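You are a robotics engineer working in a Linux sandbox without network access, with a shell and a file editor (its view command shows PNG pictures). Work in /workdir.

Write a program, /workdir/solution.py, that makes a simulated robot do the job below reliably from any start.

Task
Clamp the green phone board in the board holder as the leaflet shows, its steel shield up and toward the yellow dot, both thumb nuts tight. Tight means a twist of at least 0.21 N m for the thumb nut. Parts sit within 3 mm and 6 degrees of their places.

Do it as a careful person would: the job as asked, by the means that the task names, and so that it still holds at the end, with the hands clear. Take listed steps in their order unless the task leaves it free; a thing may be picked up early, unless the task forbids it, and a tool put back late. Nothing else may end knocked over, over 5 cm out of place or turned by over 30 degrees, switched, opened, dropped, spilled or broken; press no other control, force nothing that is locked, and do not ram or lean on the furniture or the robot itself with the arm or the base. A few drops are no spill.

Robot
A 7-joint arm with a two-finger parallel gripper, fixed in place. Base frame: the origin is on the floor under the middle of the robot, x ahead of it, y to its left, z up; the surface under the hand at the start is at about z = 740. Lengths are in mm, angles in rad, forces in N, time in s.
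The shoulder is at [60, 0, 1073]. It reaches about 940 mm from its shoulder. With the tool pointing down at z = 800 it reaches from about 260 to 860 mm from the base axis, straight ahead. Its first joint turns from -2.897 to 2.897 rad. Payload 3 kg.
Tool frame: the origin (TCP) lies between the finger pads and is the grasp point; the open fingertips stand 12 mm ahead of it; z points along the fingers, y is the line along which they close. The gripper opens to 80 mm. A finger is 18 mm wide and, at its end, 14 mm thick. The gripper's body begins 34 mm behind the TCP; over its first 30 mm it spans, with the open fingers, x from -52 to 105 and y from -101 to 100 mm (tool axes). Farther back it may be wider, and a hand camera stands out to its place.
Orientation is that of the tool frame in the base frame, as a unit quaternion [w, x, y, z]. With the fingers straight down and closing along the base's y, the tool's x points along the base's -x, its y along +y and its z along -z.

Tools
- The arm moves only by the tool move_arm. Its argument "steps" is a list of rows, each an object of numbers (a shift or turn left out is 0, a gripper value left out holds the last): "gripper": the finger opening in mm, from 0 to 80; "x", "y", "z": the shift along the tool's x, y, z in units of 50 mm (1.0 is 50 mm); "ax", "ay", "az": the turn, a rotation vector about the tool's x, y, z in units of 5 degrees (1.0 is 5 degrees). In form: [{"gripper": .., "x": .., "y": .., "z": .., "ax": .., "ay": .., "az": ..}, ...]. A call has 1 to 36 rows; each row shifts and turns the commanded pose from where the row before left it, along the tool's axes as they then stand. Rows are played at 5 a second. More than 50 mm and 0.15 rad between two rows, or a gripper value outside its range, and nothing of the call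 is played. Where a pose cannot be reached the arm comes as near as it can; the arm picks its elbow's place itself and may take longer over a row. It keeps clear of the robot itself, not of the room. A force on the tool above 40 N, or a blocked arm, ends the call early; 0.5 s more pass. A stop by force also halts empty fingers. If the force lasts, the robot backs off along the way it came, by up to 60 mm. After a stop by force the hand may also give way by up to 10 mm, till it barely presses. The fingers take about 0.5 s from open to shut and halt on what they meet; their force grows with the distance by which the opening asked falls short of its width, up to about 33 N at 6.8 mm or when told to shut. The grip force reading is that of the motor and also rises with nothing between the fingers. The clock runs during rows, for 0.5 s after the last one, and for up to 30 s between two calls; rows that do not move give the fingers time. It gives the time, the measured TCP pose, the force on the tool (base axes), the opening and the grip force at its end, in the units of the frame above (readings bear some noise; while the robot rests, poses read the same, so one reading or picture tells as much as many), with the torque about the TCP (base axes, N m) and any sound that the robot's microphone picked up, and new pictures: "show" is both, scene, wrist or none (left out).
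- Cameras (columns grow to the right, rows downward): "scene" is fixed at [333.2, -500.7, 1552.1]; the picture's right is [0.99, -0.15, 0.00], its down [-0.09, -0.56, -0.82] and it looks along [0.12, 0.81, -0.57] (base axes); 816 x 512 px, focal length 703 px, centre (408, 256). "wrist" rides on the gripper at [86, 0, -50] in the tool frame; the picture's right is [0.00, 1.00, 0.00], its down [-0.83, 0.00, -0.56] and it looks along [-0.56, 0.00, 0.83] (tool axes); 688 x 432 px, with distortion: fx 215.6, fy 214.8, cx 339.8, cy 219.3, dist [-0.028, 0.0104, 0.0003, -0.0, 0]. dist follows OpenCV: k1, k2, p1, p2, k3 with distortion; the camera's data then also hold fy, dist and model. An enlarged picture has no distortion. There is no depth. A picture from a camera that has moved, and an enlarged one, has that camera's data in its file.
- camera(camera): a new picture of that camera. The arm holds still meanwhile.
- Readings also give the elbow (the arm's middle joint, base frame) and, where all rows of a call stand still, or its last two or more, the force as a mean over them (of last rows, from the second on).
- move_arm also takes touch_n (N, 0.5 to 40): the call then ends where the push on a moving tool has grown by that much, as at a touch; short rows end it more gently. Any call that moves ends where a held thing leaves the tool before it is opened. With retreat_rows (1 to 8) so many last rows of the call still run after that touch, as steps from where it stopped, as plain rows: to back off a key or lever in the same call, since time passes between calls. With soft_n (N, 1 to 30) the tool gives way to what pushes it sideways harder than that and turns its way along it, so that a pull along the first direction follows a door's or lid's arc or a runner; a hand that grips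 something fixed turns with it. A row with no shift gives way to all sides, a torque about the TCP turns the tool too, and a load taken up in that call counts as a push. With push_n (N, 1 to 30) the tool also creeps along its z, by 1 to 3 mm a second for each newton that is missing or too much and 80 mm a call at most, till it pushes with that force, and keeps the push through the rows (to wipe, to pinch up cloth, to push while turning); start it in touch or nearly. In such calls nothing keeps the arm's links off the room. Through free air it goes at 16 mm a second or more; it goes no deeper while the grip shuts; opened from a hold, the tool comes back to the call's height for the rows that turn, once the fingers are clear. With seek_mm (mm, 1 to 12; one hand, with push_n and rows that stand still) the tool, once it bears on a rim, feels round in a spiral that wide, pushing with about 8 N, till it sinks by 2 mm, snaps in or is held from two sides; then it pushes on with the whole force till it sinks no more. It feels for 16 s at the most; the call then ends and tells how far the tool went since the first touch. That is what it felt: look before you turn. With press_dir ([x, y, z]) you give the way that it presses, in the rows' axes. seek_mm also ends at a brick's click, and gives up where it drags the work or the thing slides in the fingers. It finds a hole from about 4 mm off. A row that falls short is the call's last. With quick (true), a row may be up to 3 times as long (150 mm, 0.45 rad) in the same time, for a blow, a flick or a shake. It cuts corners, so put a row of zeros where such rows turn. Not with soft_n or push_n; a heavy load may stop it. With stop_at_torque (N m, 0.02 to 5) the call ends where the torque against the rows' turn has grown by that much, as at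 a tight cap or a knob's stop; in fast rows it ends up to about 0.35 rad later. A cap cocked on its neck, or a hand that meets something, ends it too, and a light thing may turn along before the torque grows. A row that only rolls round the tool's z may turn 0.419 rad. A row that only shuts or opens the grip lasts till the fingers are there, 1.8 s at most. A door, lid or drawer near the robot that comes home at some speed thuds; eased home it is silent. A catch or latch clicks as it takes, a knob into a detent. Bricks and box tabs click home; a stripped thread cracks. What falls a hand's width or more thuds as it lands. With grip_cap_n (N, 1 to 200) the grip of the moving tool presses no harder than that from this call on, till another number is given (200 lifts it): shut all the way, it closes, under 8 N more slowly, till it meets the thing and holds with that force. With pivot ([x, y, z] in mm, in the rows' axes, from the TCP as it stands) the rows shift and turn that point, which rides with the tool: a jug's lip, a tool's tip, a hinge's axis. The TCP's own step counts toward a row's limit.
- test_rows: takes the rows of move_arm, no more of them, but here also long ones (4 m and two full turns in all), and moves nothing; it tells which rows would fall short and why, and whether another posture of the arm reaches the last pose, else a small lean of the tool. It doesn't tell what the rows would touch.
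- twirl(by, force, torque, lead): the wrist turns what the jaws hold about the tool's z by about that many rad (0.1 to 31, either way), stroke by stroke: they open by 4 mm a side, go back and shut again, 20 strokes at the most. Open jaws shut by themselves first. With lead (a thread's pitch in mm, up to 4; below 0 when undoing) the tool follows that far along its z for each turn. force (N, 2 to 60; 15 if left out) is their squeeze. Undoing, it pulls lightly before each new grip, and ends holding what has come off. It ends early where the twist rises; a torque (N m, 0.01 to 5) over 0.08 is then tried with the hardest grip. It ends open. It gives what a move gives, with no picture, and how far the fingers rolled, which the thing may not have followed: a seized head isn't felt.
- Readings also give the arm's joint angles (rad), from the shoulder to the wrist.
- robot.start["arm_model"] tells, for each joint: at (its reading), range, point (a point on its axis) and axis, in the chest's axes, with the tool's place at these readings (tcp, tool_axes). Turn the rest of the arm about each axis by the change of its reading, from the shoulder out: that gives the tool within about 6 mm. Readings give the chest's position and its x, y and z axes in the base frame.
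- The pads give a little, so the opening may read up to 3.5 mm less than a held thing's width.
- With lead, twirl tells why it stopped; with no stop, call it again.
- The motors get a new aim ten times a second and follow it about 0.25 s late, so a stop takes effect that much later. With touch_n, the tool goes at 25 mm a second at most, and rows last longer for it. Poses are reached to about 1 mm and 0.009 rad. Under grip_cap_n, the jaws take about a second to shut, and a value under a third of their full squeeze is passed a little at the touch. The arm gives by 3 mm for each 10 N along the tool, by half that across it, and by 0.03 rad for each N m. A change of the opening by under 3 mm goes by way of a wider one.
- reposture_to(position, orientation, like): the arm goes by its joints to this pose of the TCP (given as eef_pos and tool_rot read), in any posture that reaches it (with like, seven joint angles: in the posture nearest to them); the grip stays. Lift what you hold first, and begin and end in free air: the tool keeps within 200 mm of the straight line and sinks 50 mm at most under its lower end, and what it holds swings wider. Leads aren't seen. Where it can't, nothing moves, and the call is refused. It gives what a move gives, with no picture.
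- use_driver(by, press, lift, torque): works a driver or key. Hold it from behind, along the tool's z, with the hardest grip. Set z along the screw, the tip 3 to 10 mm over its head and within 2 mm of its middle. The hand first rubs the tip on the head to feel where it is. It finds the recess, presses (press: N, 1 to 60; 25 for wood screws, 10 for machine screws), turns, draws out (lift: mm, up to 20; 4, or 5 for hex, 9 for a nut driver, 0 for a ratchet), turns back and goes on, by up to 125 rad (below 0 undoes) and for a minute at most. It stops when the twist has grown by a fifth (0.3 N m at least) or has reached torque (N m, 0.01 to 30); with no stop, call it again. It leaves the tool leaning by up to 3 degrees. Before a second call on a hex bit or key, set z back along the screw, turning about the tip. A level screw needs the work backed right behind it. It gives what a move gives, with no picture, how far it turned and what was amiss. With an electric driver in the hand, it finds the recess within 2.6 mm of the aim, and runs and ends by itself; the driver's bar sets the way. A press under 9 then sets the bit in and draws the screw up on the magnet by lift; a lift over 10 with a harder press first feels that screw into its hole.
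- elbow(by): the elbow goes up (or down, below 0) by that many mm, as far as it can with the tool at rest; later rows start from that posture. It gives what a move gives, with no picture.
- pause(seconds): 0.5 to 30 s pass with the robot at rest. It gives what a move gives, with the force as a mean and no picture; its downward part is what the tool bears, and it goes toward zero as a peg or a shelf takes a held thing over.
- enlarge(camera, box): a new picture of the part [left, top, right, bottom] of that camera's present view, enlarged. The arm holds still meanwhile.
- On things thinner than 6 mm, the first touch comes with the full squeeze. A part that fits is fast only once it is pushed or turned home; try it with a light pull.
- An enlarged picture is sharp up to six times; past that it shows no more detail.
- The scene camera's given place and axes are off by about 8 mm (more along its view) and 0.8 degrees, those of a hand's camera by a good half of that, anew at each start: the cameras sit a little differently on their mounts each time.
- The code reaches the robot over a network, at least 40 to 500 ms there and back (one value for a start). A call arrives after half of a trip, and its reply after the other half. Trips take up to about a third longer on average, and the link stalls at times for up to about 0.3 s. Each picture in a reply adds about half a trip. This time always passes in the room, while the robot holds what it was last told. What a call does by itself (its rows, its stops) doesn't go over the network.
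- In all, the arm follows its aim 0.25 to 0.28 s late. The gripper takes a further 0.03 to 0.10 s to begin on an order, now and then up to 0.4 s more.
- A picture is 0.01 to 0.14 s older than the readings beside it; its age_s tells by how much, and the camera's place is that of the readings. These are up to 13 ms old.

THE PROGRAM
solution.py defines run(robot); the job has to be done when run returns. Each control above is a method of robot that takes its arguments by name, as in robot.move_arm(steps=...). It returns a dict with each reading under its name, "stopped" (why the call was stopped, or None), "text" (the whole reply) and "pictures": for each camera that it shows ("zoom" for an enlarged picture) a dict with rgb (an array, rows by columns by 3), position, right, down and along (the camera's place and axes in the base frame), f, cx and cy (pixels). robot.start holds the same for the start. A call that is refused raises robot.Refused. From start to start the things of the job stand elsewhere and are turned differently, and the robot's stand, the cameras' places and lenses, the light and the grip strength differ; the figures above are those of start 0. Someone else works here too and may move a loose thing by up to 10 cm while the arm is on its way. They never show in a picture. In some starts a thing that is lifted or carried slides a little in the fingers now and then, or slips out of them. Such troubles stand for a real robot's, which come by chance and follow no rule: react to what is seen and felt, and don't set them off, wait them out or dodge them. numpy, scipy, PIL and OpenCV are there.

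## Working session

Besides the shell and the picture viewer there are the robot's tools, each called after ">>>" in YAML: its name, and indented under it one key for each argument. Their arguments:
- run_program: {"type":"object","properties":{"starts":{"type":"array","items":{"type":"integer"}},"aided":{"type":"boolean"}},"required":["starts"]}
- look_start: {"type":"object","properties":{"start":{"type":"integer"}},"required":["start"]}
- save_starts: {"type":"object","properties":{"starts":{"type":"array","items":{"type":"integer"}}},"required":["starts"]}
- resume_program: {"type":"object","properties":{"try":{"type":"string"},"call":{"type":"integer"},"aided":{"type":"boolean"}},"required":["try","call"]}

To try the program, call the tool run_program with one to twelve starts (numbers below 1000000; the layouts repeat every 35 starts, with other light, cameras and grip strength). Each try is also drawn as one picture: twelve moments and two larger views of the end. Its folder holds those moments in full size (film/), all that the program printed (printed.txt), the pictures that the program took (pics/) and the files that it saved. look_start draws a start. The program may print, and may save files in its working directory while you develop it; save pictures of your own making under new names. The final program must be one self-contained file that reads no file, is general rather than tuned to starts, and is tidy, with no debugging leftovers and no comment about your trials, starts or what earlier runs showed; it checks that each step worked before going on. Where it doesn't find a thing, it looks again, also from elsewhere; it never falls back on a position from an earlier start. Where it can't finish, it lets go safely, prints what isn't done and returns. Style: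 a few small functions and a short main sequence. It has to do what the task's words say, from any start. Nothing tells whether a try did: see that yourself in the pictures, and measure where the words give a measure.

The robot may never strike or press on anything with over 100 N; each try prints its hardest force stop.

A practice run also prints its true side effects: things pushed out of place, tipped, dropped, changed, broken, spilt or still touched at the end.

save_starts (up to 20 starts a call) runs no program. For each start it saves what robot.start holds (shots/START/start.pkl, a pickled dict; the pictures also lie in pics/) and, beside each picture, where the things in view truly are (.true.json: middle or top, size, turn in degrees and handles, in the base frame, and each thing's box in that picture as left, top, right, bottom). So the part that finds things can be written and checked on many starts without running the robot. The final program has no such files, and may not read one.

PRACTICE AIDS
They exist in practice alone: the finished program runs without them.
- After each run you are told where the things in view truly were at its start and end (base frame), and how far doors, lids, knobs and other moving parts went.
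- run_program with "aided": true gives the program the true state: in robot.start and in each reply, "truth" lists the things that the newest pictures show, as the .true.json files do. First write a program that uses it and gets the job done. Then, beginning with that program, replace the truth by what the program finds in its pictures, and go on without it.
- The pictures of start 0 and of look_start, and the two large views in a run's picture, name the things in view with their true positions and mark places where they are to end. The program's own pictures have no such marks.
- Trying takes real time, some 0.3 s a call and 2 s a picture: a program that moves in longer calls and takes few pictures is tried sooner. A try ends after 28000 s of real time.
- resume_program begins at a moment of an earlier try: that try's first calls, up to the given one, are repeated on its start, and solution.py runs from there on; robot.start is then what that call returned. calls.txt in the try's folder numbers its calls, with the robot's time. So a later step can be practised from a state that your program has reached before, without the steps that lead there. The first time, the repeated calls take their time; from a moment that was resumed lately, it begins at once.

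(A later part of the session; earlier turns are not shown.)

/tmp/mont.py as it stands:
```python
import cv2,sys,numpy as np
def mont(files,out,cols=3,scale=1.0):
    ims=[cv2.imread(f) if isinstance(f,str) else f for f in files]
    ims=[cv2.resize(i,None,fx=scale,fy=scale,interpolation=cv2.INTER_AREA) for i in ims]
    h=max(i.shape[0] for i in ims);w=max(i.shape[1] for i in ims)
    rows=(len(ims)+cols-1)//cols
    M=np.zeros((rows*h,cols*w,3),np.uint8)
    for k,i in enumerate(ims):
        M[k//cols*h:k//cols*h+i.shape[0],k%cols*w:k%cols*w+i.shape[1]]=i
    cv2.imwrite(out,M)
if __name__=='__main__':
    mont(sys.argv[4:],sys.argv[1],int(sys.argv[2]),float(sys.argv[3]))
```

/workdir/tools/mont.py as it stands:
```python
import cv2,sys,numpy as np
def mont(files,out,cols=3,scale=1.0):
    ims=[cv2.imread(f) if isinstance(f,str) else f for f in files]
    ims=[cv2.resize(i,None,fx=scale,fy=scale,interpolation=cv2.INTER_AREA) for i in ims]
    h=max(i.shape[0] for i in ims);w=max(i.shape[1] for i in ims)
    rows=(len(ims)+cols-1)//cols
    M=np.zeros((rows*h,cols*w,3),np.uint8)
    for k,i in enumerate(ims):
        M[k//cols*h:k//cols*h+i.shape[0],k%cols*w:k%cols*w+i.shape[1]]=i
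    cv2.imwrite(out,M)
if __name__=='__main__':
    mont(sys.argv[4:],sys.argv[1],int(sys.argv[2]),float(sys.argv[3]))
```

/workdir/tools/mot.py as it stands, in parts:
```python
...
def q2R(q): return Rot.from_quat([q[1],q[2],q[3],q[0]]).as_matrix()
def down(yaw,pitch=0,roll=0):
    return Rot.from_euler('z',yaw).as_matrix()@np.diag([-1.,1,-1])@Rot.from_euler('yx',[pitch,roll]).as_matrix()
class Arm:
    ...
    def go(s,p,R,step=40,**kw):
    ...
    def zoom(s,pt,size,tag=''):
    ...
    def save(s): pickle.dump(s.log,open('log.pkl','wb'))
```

View /workdir/view/a.png

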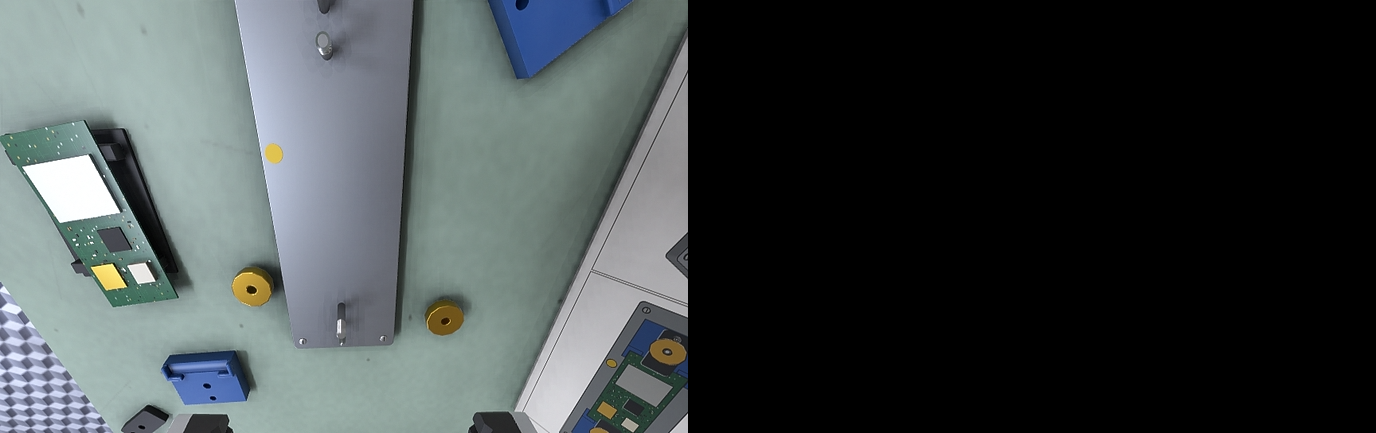

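```bash
cd /workdir; P=runs/003_start0/pics; python tools/mont.py view/a.png 2 1 $P/0{09,12,16,20,27,30}_zoom.png;  python tools/mont.py view/b.png 3 1 $P/0{35,39,43,46,50,53,57,61,64,68,72,76}_zoom.png
```

```text
(no output)
```

View /workdir/view/a.png

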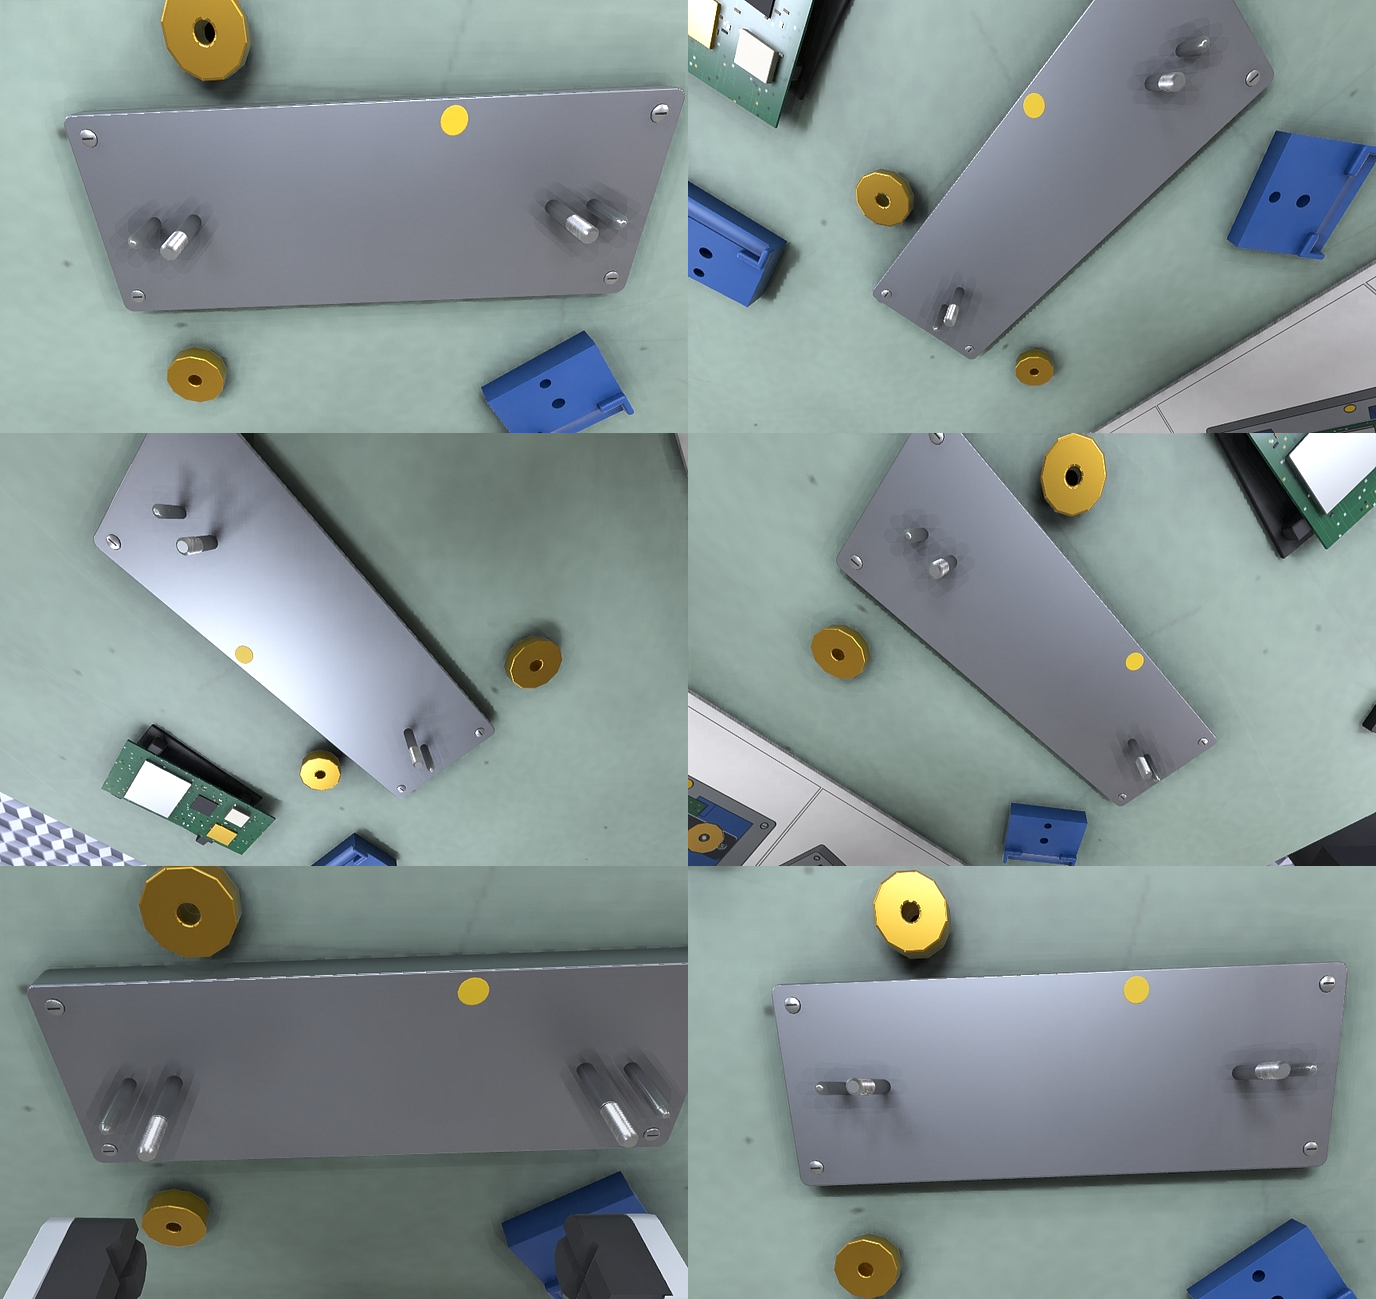

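View /workdir/view/b.png

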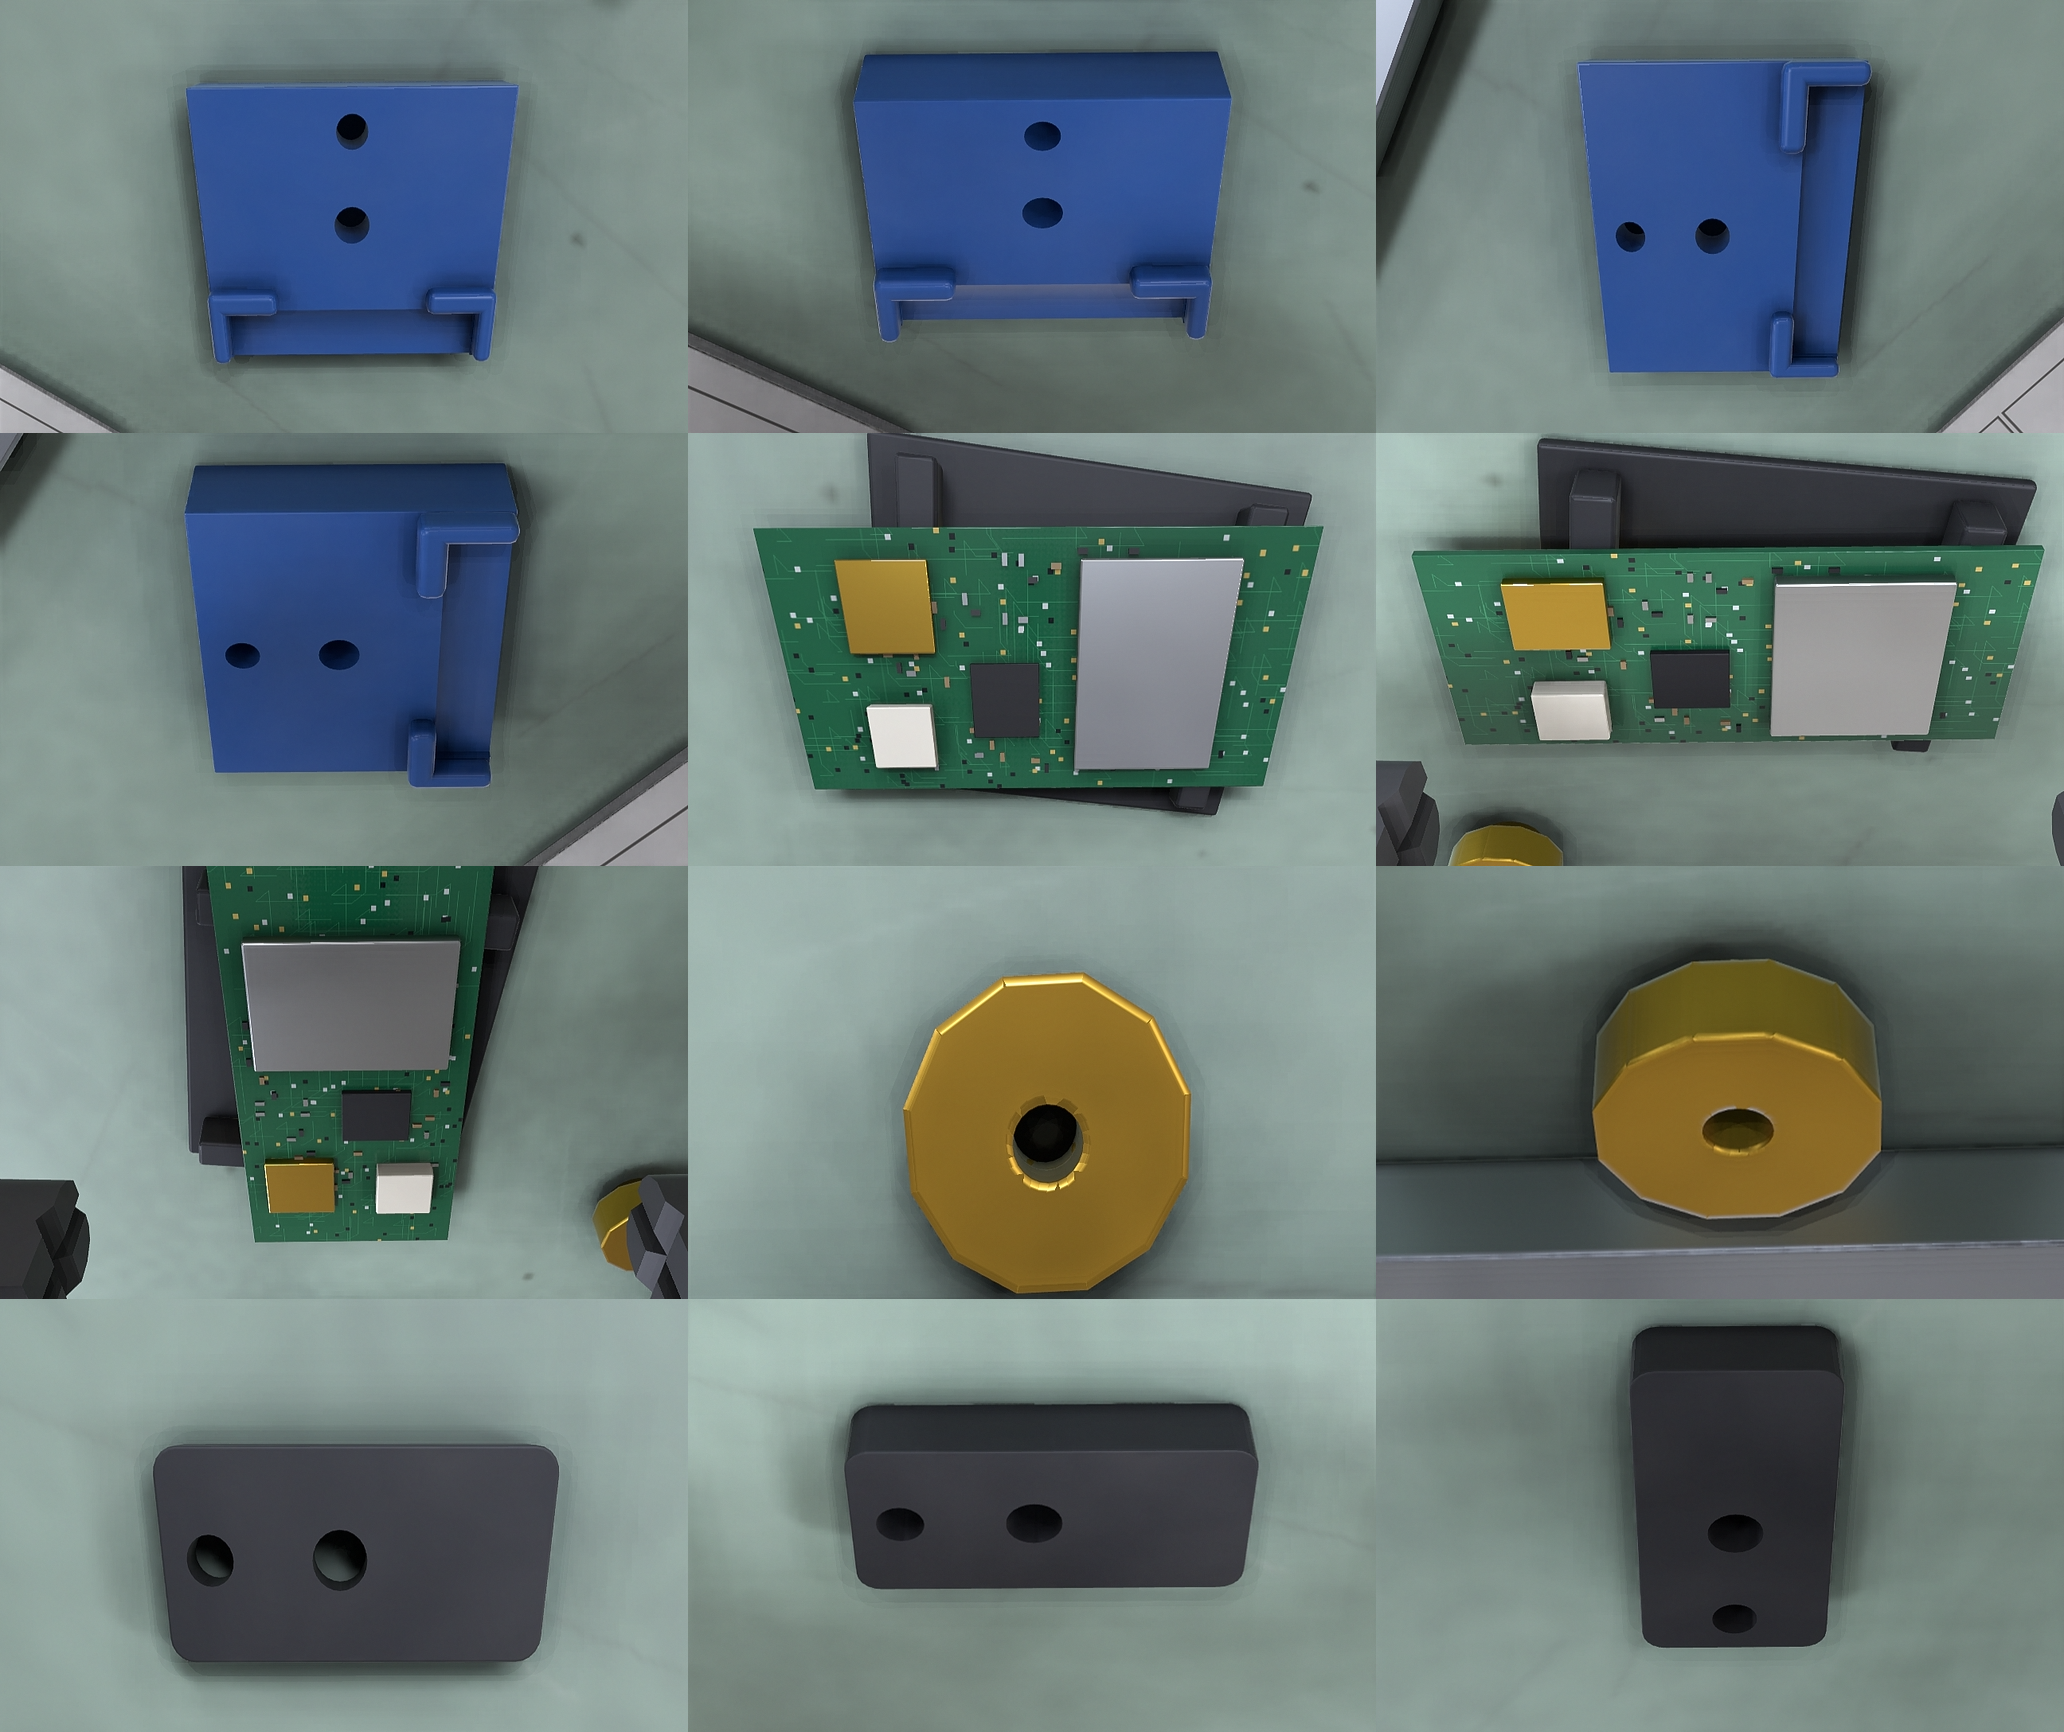

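```bash
cd /workdir; cat > tools/ba0.py <<'EOF'
import pickle,numpy as np,cv2
from scipy.optimize import least_squares
from scipy.spatial.transform import Rotation as Rot
np.set_printoptions(precision=2,suppress=True,linewidth=200)
L=pickle.load(open('runs/003_start0/log.pkl','rb'))
# s1: dot side far(+x), s2: dot side near, s3: other side near, s4: other side far
obs={1:dict(s1=(88,137),s2=(659,112),s3=(611,277),s4=(138,296),dot=(454,120),t1=(171,251),t2=(590,234),p1=(131,244),p2=(623,221),nA=(205,32),nB=(194,380)),
2:dict(s3=(564,77),s1=(197,293),s4=(281,349),dot=(345,105),nA=(194,200),nB=(346,371),t2=(490,79)),
3:dict(s2=(113,108),s4=(479,300),s1=(401,356),dot=(244,221),nA=(320,341),nB=(535,232),t2=(182,113)),
4:dict(s1=(248,4),s4=(167,129),s2=(516,308),s3=(434,363),dot=(446,228),nA=(385,43),nB=(149,221),t1=(247,137)),
6:dict(s1=(55,141),s4=(109,284),s3=(652,268),dot=(473,125),nA=(188,48),nB=(173,361),t1=(147,289),t2=(629,273),p1=(105,264),p2=(666,248)),
7:dict(s1=(104,139),s2=(639,117),s3=(623,282),s4=(127,302),dot=(448,124),nA=(222,45),nB=(177,403),t1=(165,220),t2=(595,204),p1=(131,221),p2=(625,202)),
0:dict(dot=(274,153),s1=(303,341),s4=(385,339),nA=(251,289),nB=(444,321),t2=(323,40))}
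names=sorted({k for o in obs.values() for k in o})
def cam(l,c,mode):
    z=l['pic'];R=np.c_[z['right'],z['down'],z['along']];p=z['position']
    if mode==1:
        R=l['R']@np.array([[0,1,0],[-.827,0,-.5622],[-.5622,0,.827]]).T;p=l['p']+l['R']@[86.4,0,-51.6]
    return R@Rot.from_rotvec(c[3:]/1000).as_matrix(),p+R@c[:3]
def proj(l,c,X,mode=0):
    R,p=cam(l,c,mode);v=(X-p)@R;z=l['pic']
    return v[...,:2]/v[...,2:]*z['f']+[z['cx'],z['cy']]
if __name__=='__main__':
  for mode in (1,0):
    def res(x):
        X=dict(zip(names,x[7:].reshape(-1,3)))
        return np.concatenate([proj(L[i],x[:6],X[k],mode)+x[6]*0-u for i,o in obs.items() for k,u in o.items()])
    x0=np.r_[np.zeros(7),np.tile([400,535,752.],len(names))]
    r=least_squares(res,x0,loss='soft_l1')
    print(mode,r.x[:7],np.sqrt(np.mean(r.fun**2)))
    X=dict(zip(names,r.x[7:].reshape(-1,3)))
    c=sum(X['s%d'%i] for i in (1,2,3,4))/4; e=X['s1']+X['s4']-X['s2']-X['s3']; a=np.arctan2(e[1],e[0])
    print(c,np.degrees(a))
    for k in names: print(k,X[k],Rot.from_euler('z',-a).apply(X[k]-c))
    k=0
    for i,o in obs.items():
        print(i,r.fun[k:k+2*len(o)].reshape(-1,2).mean(0),r.fun[k:k+2*len(o)].reshape(-1,2).std(0));k+=2*len(o)
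  np.save('view/cal0.npy',r.x[:6])
EOF
python tools/ba0.py
```

```text
1 [ -1.18  -2.09  -1.22   3.19  -0.21   9.79 -45.41] 0.7378665772233091
[396.18 523.22 751.27] 44.73573092350771
dot [397.51 479.28 750.65] [-29.98 -32.15  -0.62]
nA [478.12 517.49 752.93] [ 54.18 -61.74   1.66]
nB [404.2  640.34 752.43] [88.14 77.55  1.16]
p1 [458.65 585.05 774.87] [87.9  -0.05 23.6 ]
p2 [334.06 461.35 775.37] [-87.67  -0.22  24.1 ]
s1 [492.13 573.34 751.24] [103.44 -31.93  -0.02]
s2 [344.87 427.72 750.83] [-103.66  -31.73   -0.44]
s3 [300.39 472.97 751.56] [-103.41   31.73    0.29]
s4 [447.32 618.84 751.44] [103.63  31.93   0.18]
t1 [446.79 573.38 785.94] [71.26  0.01 34.67]
t2 [344.92 472.66 785.36] [-71.99   0.16  34.09]
1 [0.33 0.14] [0.92 0.66]
2 [0.42 0.8 ] [0.69 0.54]
3 [-0.25 -0.22] [0.36 0.54]
4 [-0.01 -0.72] [0.56 1.26]
6 [ 0.1 -0. ] [0.29 0.24]
7 [-0.34 -0.07] [0.59 0.46]
0 [-0.5  -0.08] [0.83 0.41]
0 [-1.53 -1.84 -2.58  1.39  3.6   6.36 22.73] 0.7273722176371611
[396.42 522.16 752.65] 44.96308184308569
dot [397.99 478.26 752.06] [-29.9  -32.17  -0.59]
nA [478.5 516.9 754.2] [ 54.37 -61.72   1.55]
nB [404.06 639.28 753.73] [88.17 77.47  1.08]
p1 [458.79 584.32 776.21] [88.07 -0.09 23.56]
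p2 [334.37 460.05 776.69] [-87.79  -0.1   24.04]
s1 [492.15 572.7  752.56] [103.45 -31.89  -0.09]
s2 [345.51 426.34 752.32] [-103.73  -31.82   -0.33]
s3 [300.76 471.6  753.03] [-103.41   31.82    0.38]
s4 [447.24 617.99 752.7 ] [103.68  31.89   0.05]
t1 [447.04 572.69 787.19] [71.52 -0.02 34.54]
t2 [345.38 471.41 786.8 ] [-71.97   0.16  34.15]
1 [-0.45  0.15] [1.08 0.74]
2 [0.17 0.42] [0.5 0.4]
3 [ 0.1 -0.4] [0.33 0.51]
4 [ 0.04 -0.23] [0.56 1.14]
6 [-0.02 -0.02] [0.35 0.28]
7 [ 0.29 -0.1 ] [0.85 0.55]
0 [-0.48  0.14] [0.8  0.42]
```

```bash
cd /workdir; cat > tools/rect0.py <<'EOF'
import sys; sys.path.insert(0,'tools')
from ba0 import *
from mont import mont
c=np.load('view/cal0.npy')
def rect(i,ctr,yaw,w,h,s,grid=5):
    u,v=np.meshgrid((np.arange(w*s)+.5)/s-w/2,-((np.arange(h*s)+.5)/s-h/2))
    P=np.stack([u,v,0*u],-1)@Rot.from_euler('z',yaw,degrees=True).as_matrix().T+ctr
    m=proj(L[i],c,P).astype(np.float32)
    im=cv2.remap(L[i]['pic']['rgb'],m[...,0],m[...,1],cv2.INTER_CUBIC)[...,::-1].copy()
    for x in range(-200,200,grid):
        for y in range(-200,200,grid):
            cv2.circle(im,(int((x+w/2)*s),int((y+h/2)*s)),2 if (x%10 or y%10) else 3,(0,0,255) if x and y else (0,255,255),-1)
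    return im
if __name__=='__main__':
    ims=[rect(i,[255,528,z],-10,70,70,10) for i,z in ((8,754),(10,754),(9,754),(11,754),(8,758),(10,752))]
    mont(ims,'view/a.png',3)
    ims=[rect(i,[505,425,z],51,120,60,8) for i,z in ((12,753.6),(13,753.6),(14,753.6))]+[rect(i,[359,294,748],85,60,30,16) for i in (17,18)]+[rect(7,[396.4,522.2,752.5],44.96,240,90,4,10)]
    mont(ims,'view/b.png',2)
EOF
python tools/rect0.py
```

```text
(no output)
```

View /workdir/view/a.png

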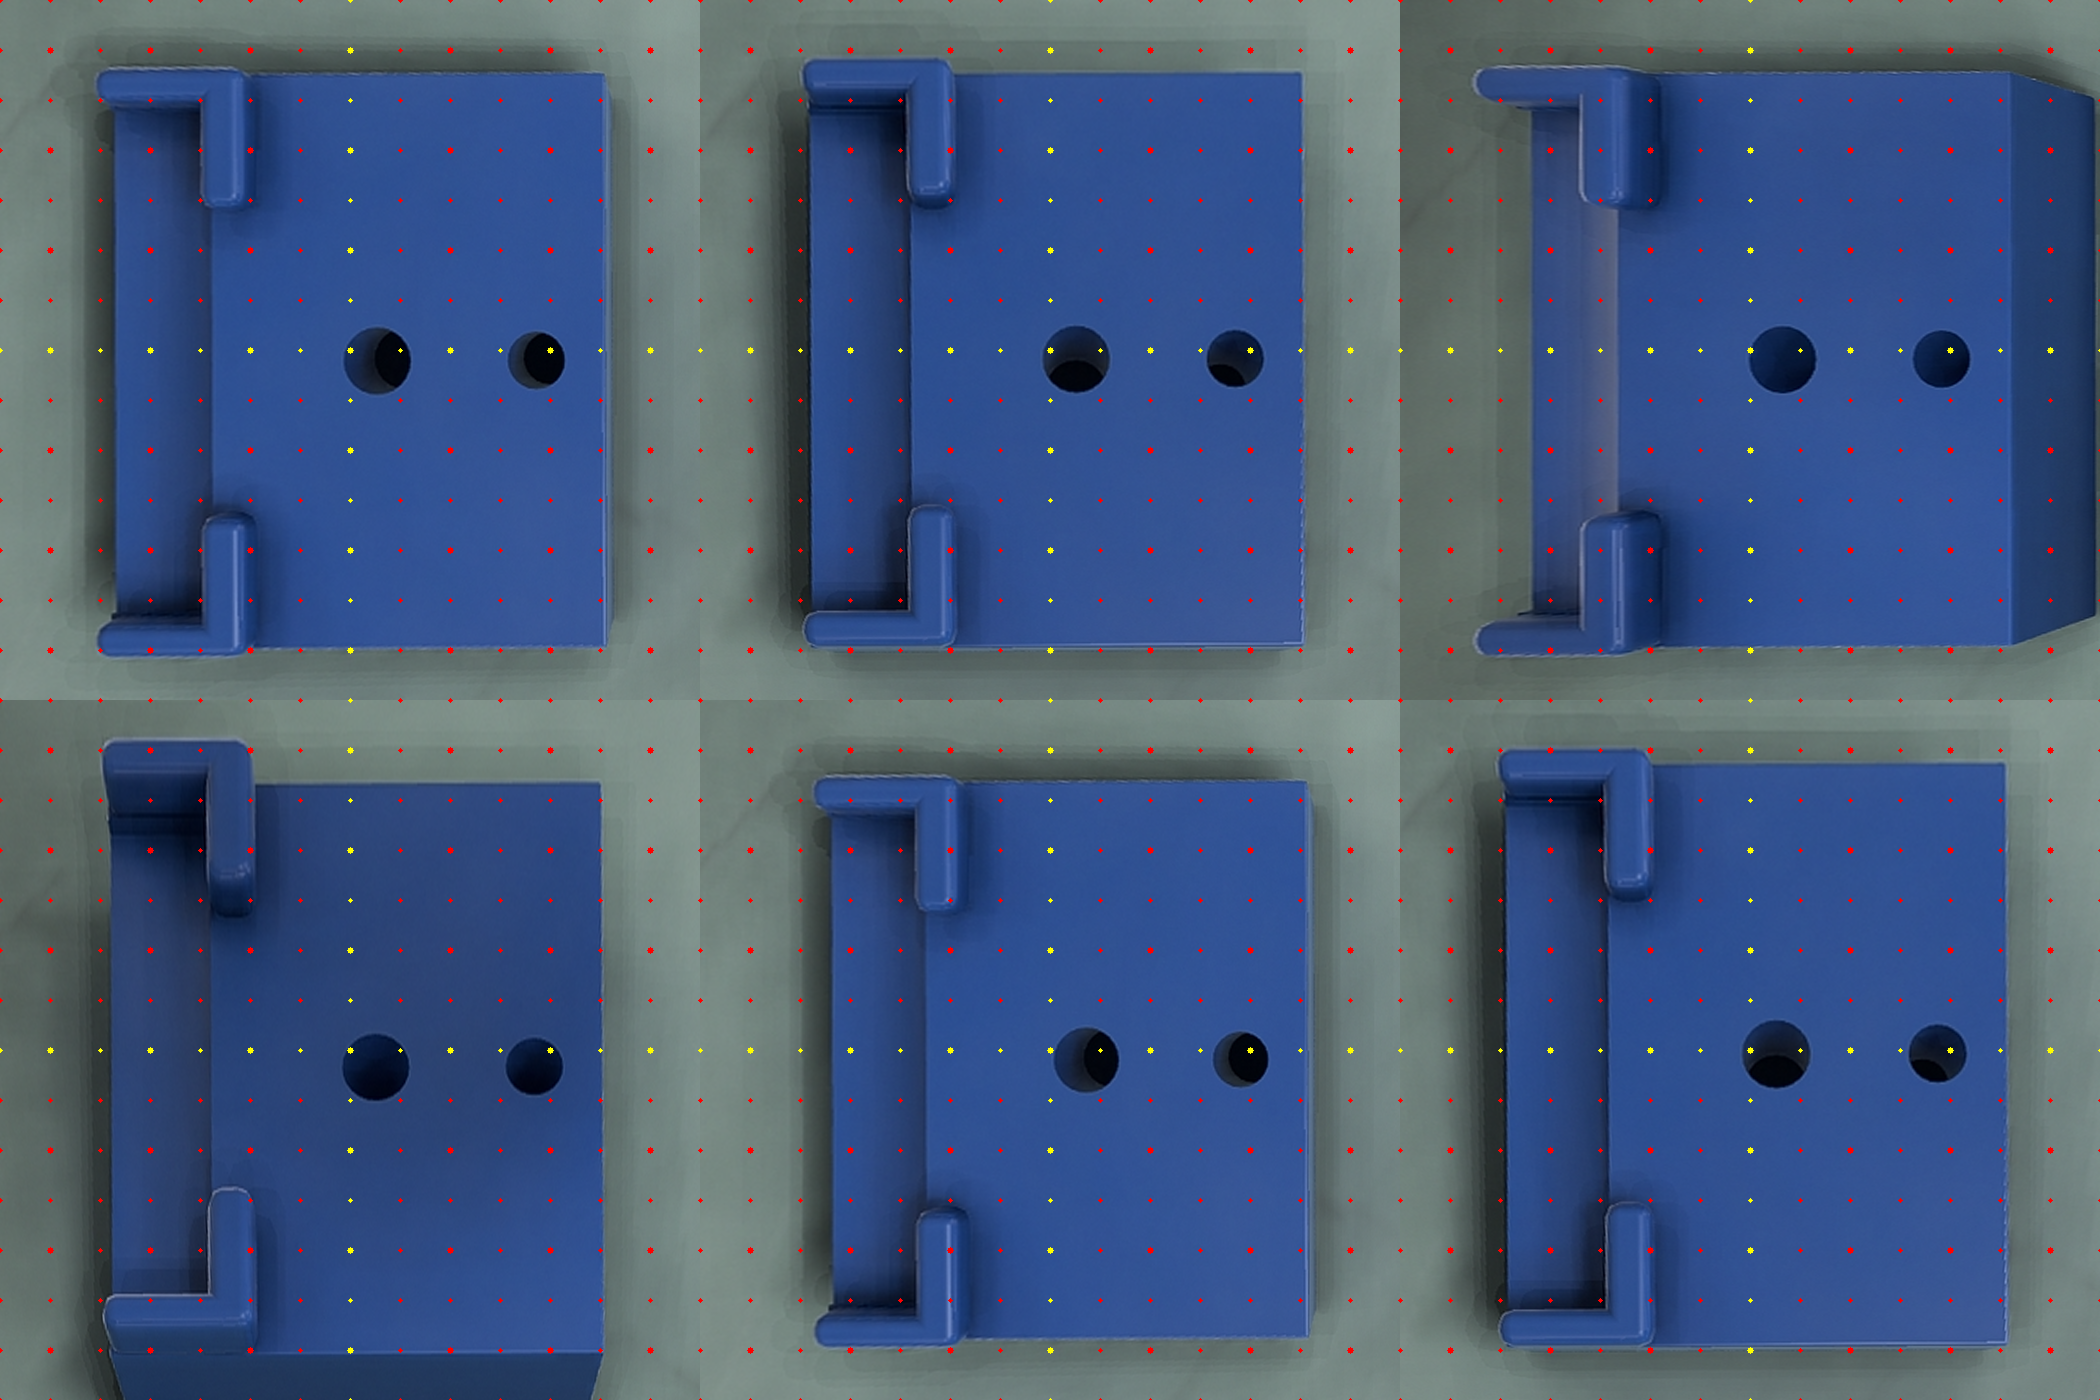

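View /workdir/view/b.png

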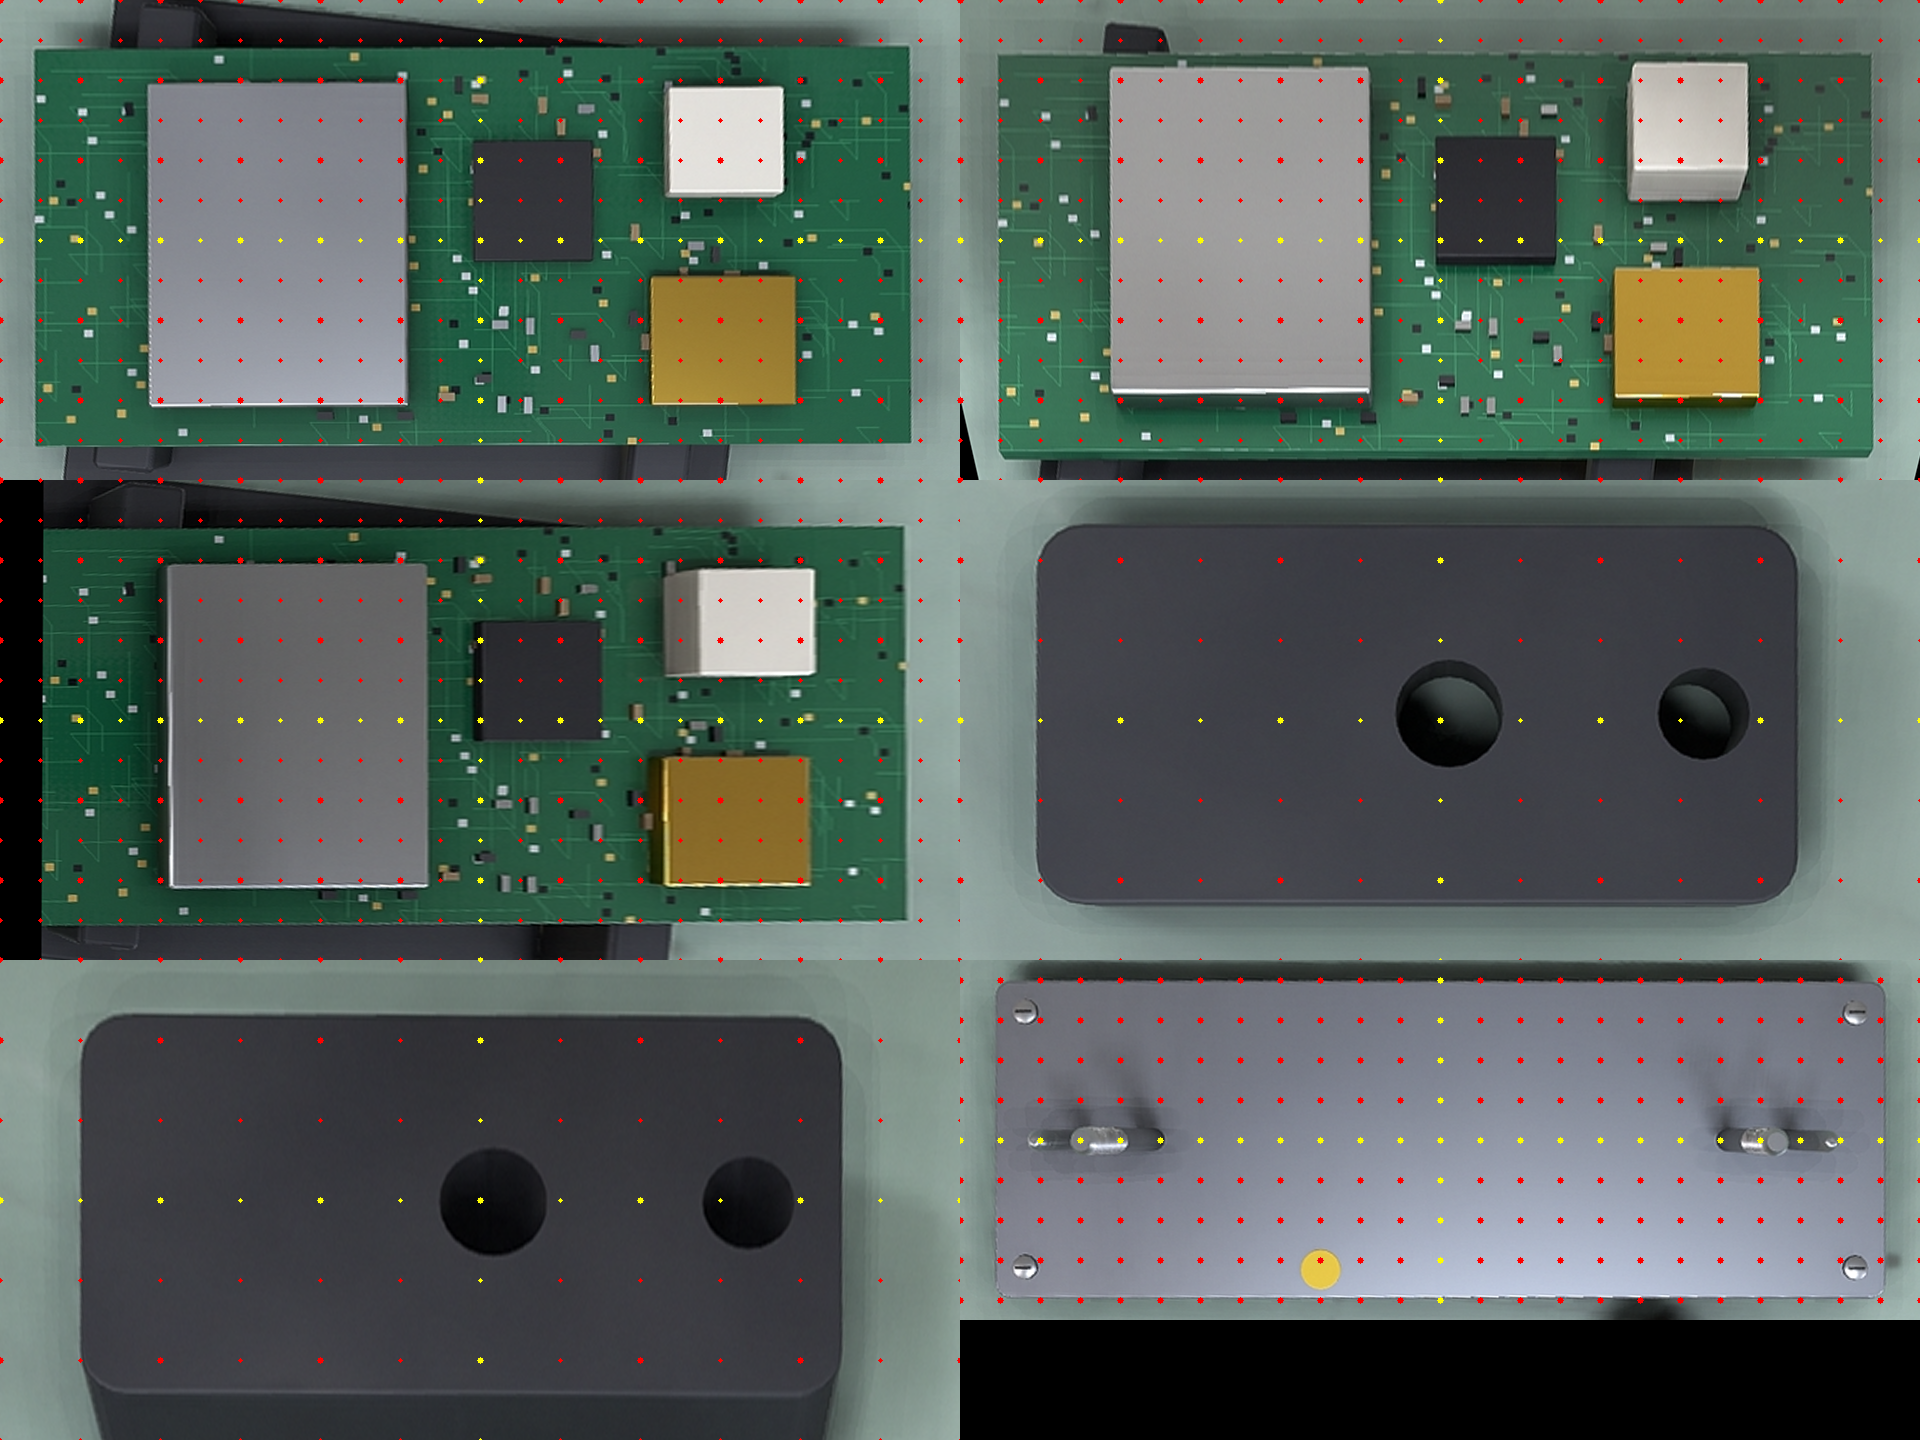

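```bash
cd /workdir; cat tools/mot.py > solution.py; cat >> solution.py <<'EOF'
def run(robot):
    a=Arm(robot)
    s=robot.start['pictures']['scene']
    C=np.c_[s['right'],s['down'],s['along']]
    P=s['position']+C@[0,60,620]
    a.go([400,300,1100],down(0))
    a.go([400,100,1100],down(0))
    def shot(size,off=0):
        v=C.T@(np.array(a.last['eef_pos'])-s['position'])+[0,off,0]
        u=v[:2]/v[2]*s['f']+[s['cx'],s['cy']];h=s['f']*size/2/v[2]
        r=robot.enlarge(camera='scene',box=[int(u[0]-h*1.6),int(u[1]-h),int(u[0]+h*1.6),int(u[1]+h)])
        a.log.append(dict(p=np.array(a.last['eef_pos']),R=q2R(a.last['tool_rot']),pic=r['pictures']['zoom']))
    d=(P-s['position']);d/=np.linalg.norm(d)
    x=C[:,0];z=np.cross(d,x);z/=np.linalg.norm(z)
    R1=np.c_[-x,np.cross(z,-x),z]
    a.go(P,R1); shot(220,-60); shot(80,-15)
    R2=R1@Rot.from_euler('z',-90,degrees=True).as_matrix()
    a.go(P,R2); shot(220,-60); shot(80,-15)
    a.go(P,R2,gripper=30);a.last=robot.pause(seconds=1); shot(80,-15)
    robot.enlarge(camera='wrist',box=[260,270,420,370])
    a.go(P,R2,gripper=0);a.last=robot.pause(seconds=1); shot(80,-15); print(a.last['text'])
    robot.enlarge(camera='wrist',box=[260,270,420,370])
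    a.save()
EOF
```

```text
(no output)
```

>>> run_program:
  starts: [0]

```text
start 0: the program ran to its end; ended at 18 s after 16 calls; force stops 0; side effects: none; picture: runs/004_start0/film.png
truly, at the start (base frame, mm): jaw block middle [255.0, 528.0, 749.0], turned -10.0 degrees; clamp bar middle [359.0, 294.0, 744.0], turned 85.0 degrees; jaw block middle [586.0, 541.0, 749.0], turned 48.0 degrees; clamp bar middle [689.0, 526.0, 744.0], turned -6.0 degrees; green phone board middle [505.0, 425.0, 755.0], turned 51.0 degrees; thumb nut middle [479.0, 518.0, 747.0], turned 121.0 degrees; thumb nut middle [403.0, 641.0, 747.0], turned -17.0 degrees; board holder leaflet middle [209.0, 716.0, 873.0], turned 43.0 degrees
truly, at the end (base frame, mm): jaw block middle [255.0, 528.0, 749.0], turned -10.0 degrees; clamp bar middle [359.0, 294.0, 744.0], turned 85.0 degrees; jaw block middle [586.0, 541.0, 749.0], turned 48.0 degrees; clamp bar middle [689.0, 526.0, 744.0], turned -6.0 degrees; green phone board middle [505.0, 425.0, 755.0], turned 51.0 degrees; thumb nut middle [479.0, 518.0, 747.0], turned 121.0 degrees
t 2.8 err [-1.4 -0.4  0.8] [0. 0. 0.] None [-0.3, 0.2, 0.6] 80.2 [1.087, -0.33, -0.333, 2.327, -0.119, 1.131, 0.82]
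t 4.5 err [-1.3 -0.7  0. ] [4. 0. 2.] None [0.3, -0.6, 0.1] 80.2 [0.867, -0.733, -0.501, 2.585, -0.344, 1.243, 0.593]
t 7.1 err [-0.688 -1.05   0.144] [-0.864 -1.94  -1.105] None [-0.5, -0.1, -0.2] 80.2 [0.665, -0.583, -0.318, 2.442, -0.749, 1.691, 0.658]
t 10.8 err [ 0.212 -0.25  -0.256] [ 4.475 -1.147  3.583] None [0.1, 0.3, -0.4] 80.2 [0.949, -0.653, -0.529, 2.423, -0.831, 1.803, -0.82]
t 12.8 err [ 0.212 -0.35  -0.156] [ 2.457 -3.795  0.034] None [0.4, 0.3, -0.8] 30.1 [0.948, -0.651, -0.529, 2.423, -0.831, 1.801, -0.815]
t 16.1 err [ 0.212 -0.35  -0.156] [ 4.329 -3.091 -1.713] None [-0.4, 0.3, 0.7] 0.1 [0.948, -0.651, -0.529, 2.423, -0.831, 1.801, -0.815]
time: 17.8
eef_pos: [404.2, -31.4, 1148.9]
tool_rot: [-0.259, -0.612, 0.712, -0.225]
force: [-0.1, 0.0, 0.4]
mean force: [0.02, 0.01, 0.24]
ft_torque: [-0.02, -0.01, 0.0]
gripper_width: 0.1
finger_force: 24.2
joint angles: [0.948, -0.651, -0.529, 2.423, -0.831, 1.801, -0.815]
elbow: [14.4, -137.2, 1368.1]
chest position: [-0.0, -0.1, 1073.0]
chest axes: [[1.0, 0.0, 0.0], [0.0, 1.0, 0.0], [0.0, 0.0, 1.0]]
```

```bash
cd /workdir; cat > /tmp/h.py <<'EOF'
import sys; sys.path.insert(0,'tools')
import pickle,numpy as np,cv2,glob
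from mont import mont
L=pickle.load(open('runs/004_start0/log.pkl','rb'))
ims=[]
for l in L:
    z=l['pic'];C=np.c_[z['right'],z['down'],z['along']]
    im=z['rgb'][...,::-1].copy()
    d=(l['p']-z['position'])@C[:,2]; print(z['f']/d,'px/mm',d)
    ims.append(im)
ims+= [cv2.imread(f) for f in sorted(glob.glob('runs/004_start0/pics/*zoom.png')) if cv2.imread(f).shape[1]==688]
mont(ims,'view/a.png',2)
EOF
python /tmp/h.py
```

```text
2.31783838663457 px/mm 619.0250399999999
6.350470087607443 px/mm 619.0250399999999
2.3199509068453263 px/mm 620.01312
6.3840584534727265 px/mm 620.01312
6.385482488924983 px/mm 619.8748499999999
6.385482488924983 px/mm 619.8748499999999
```

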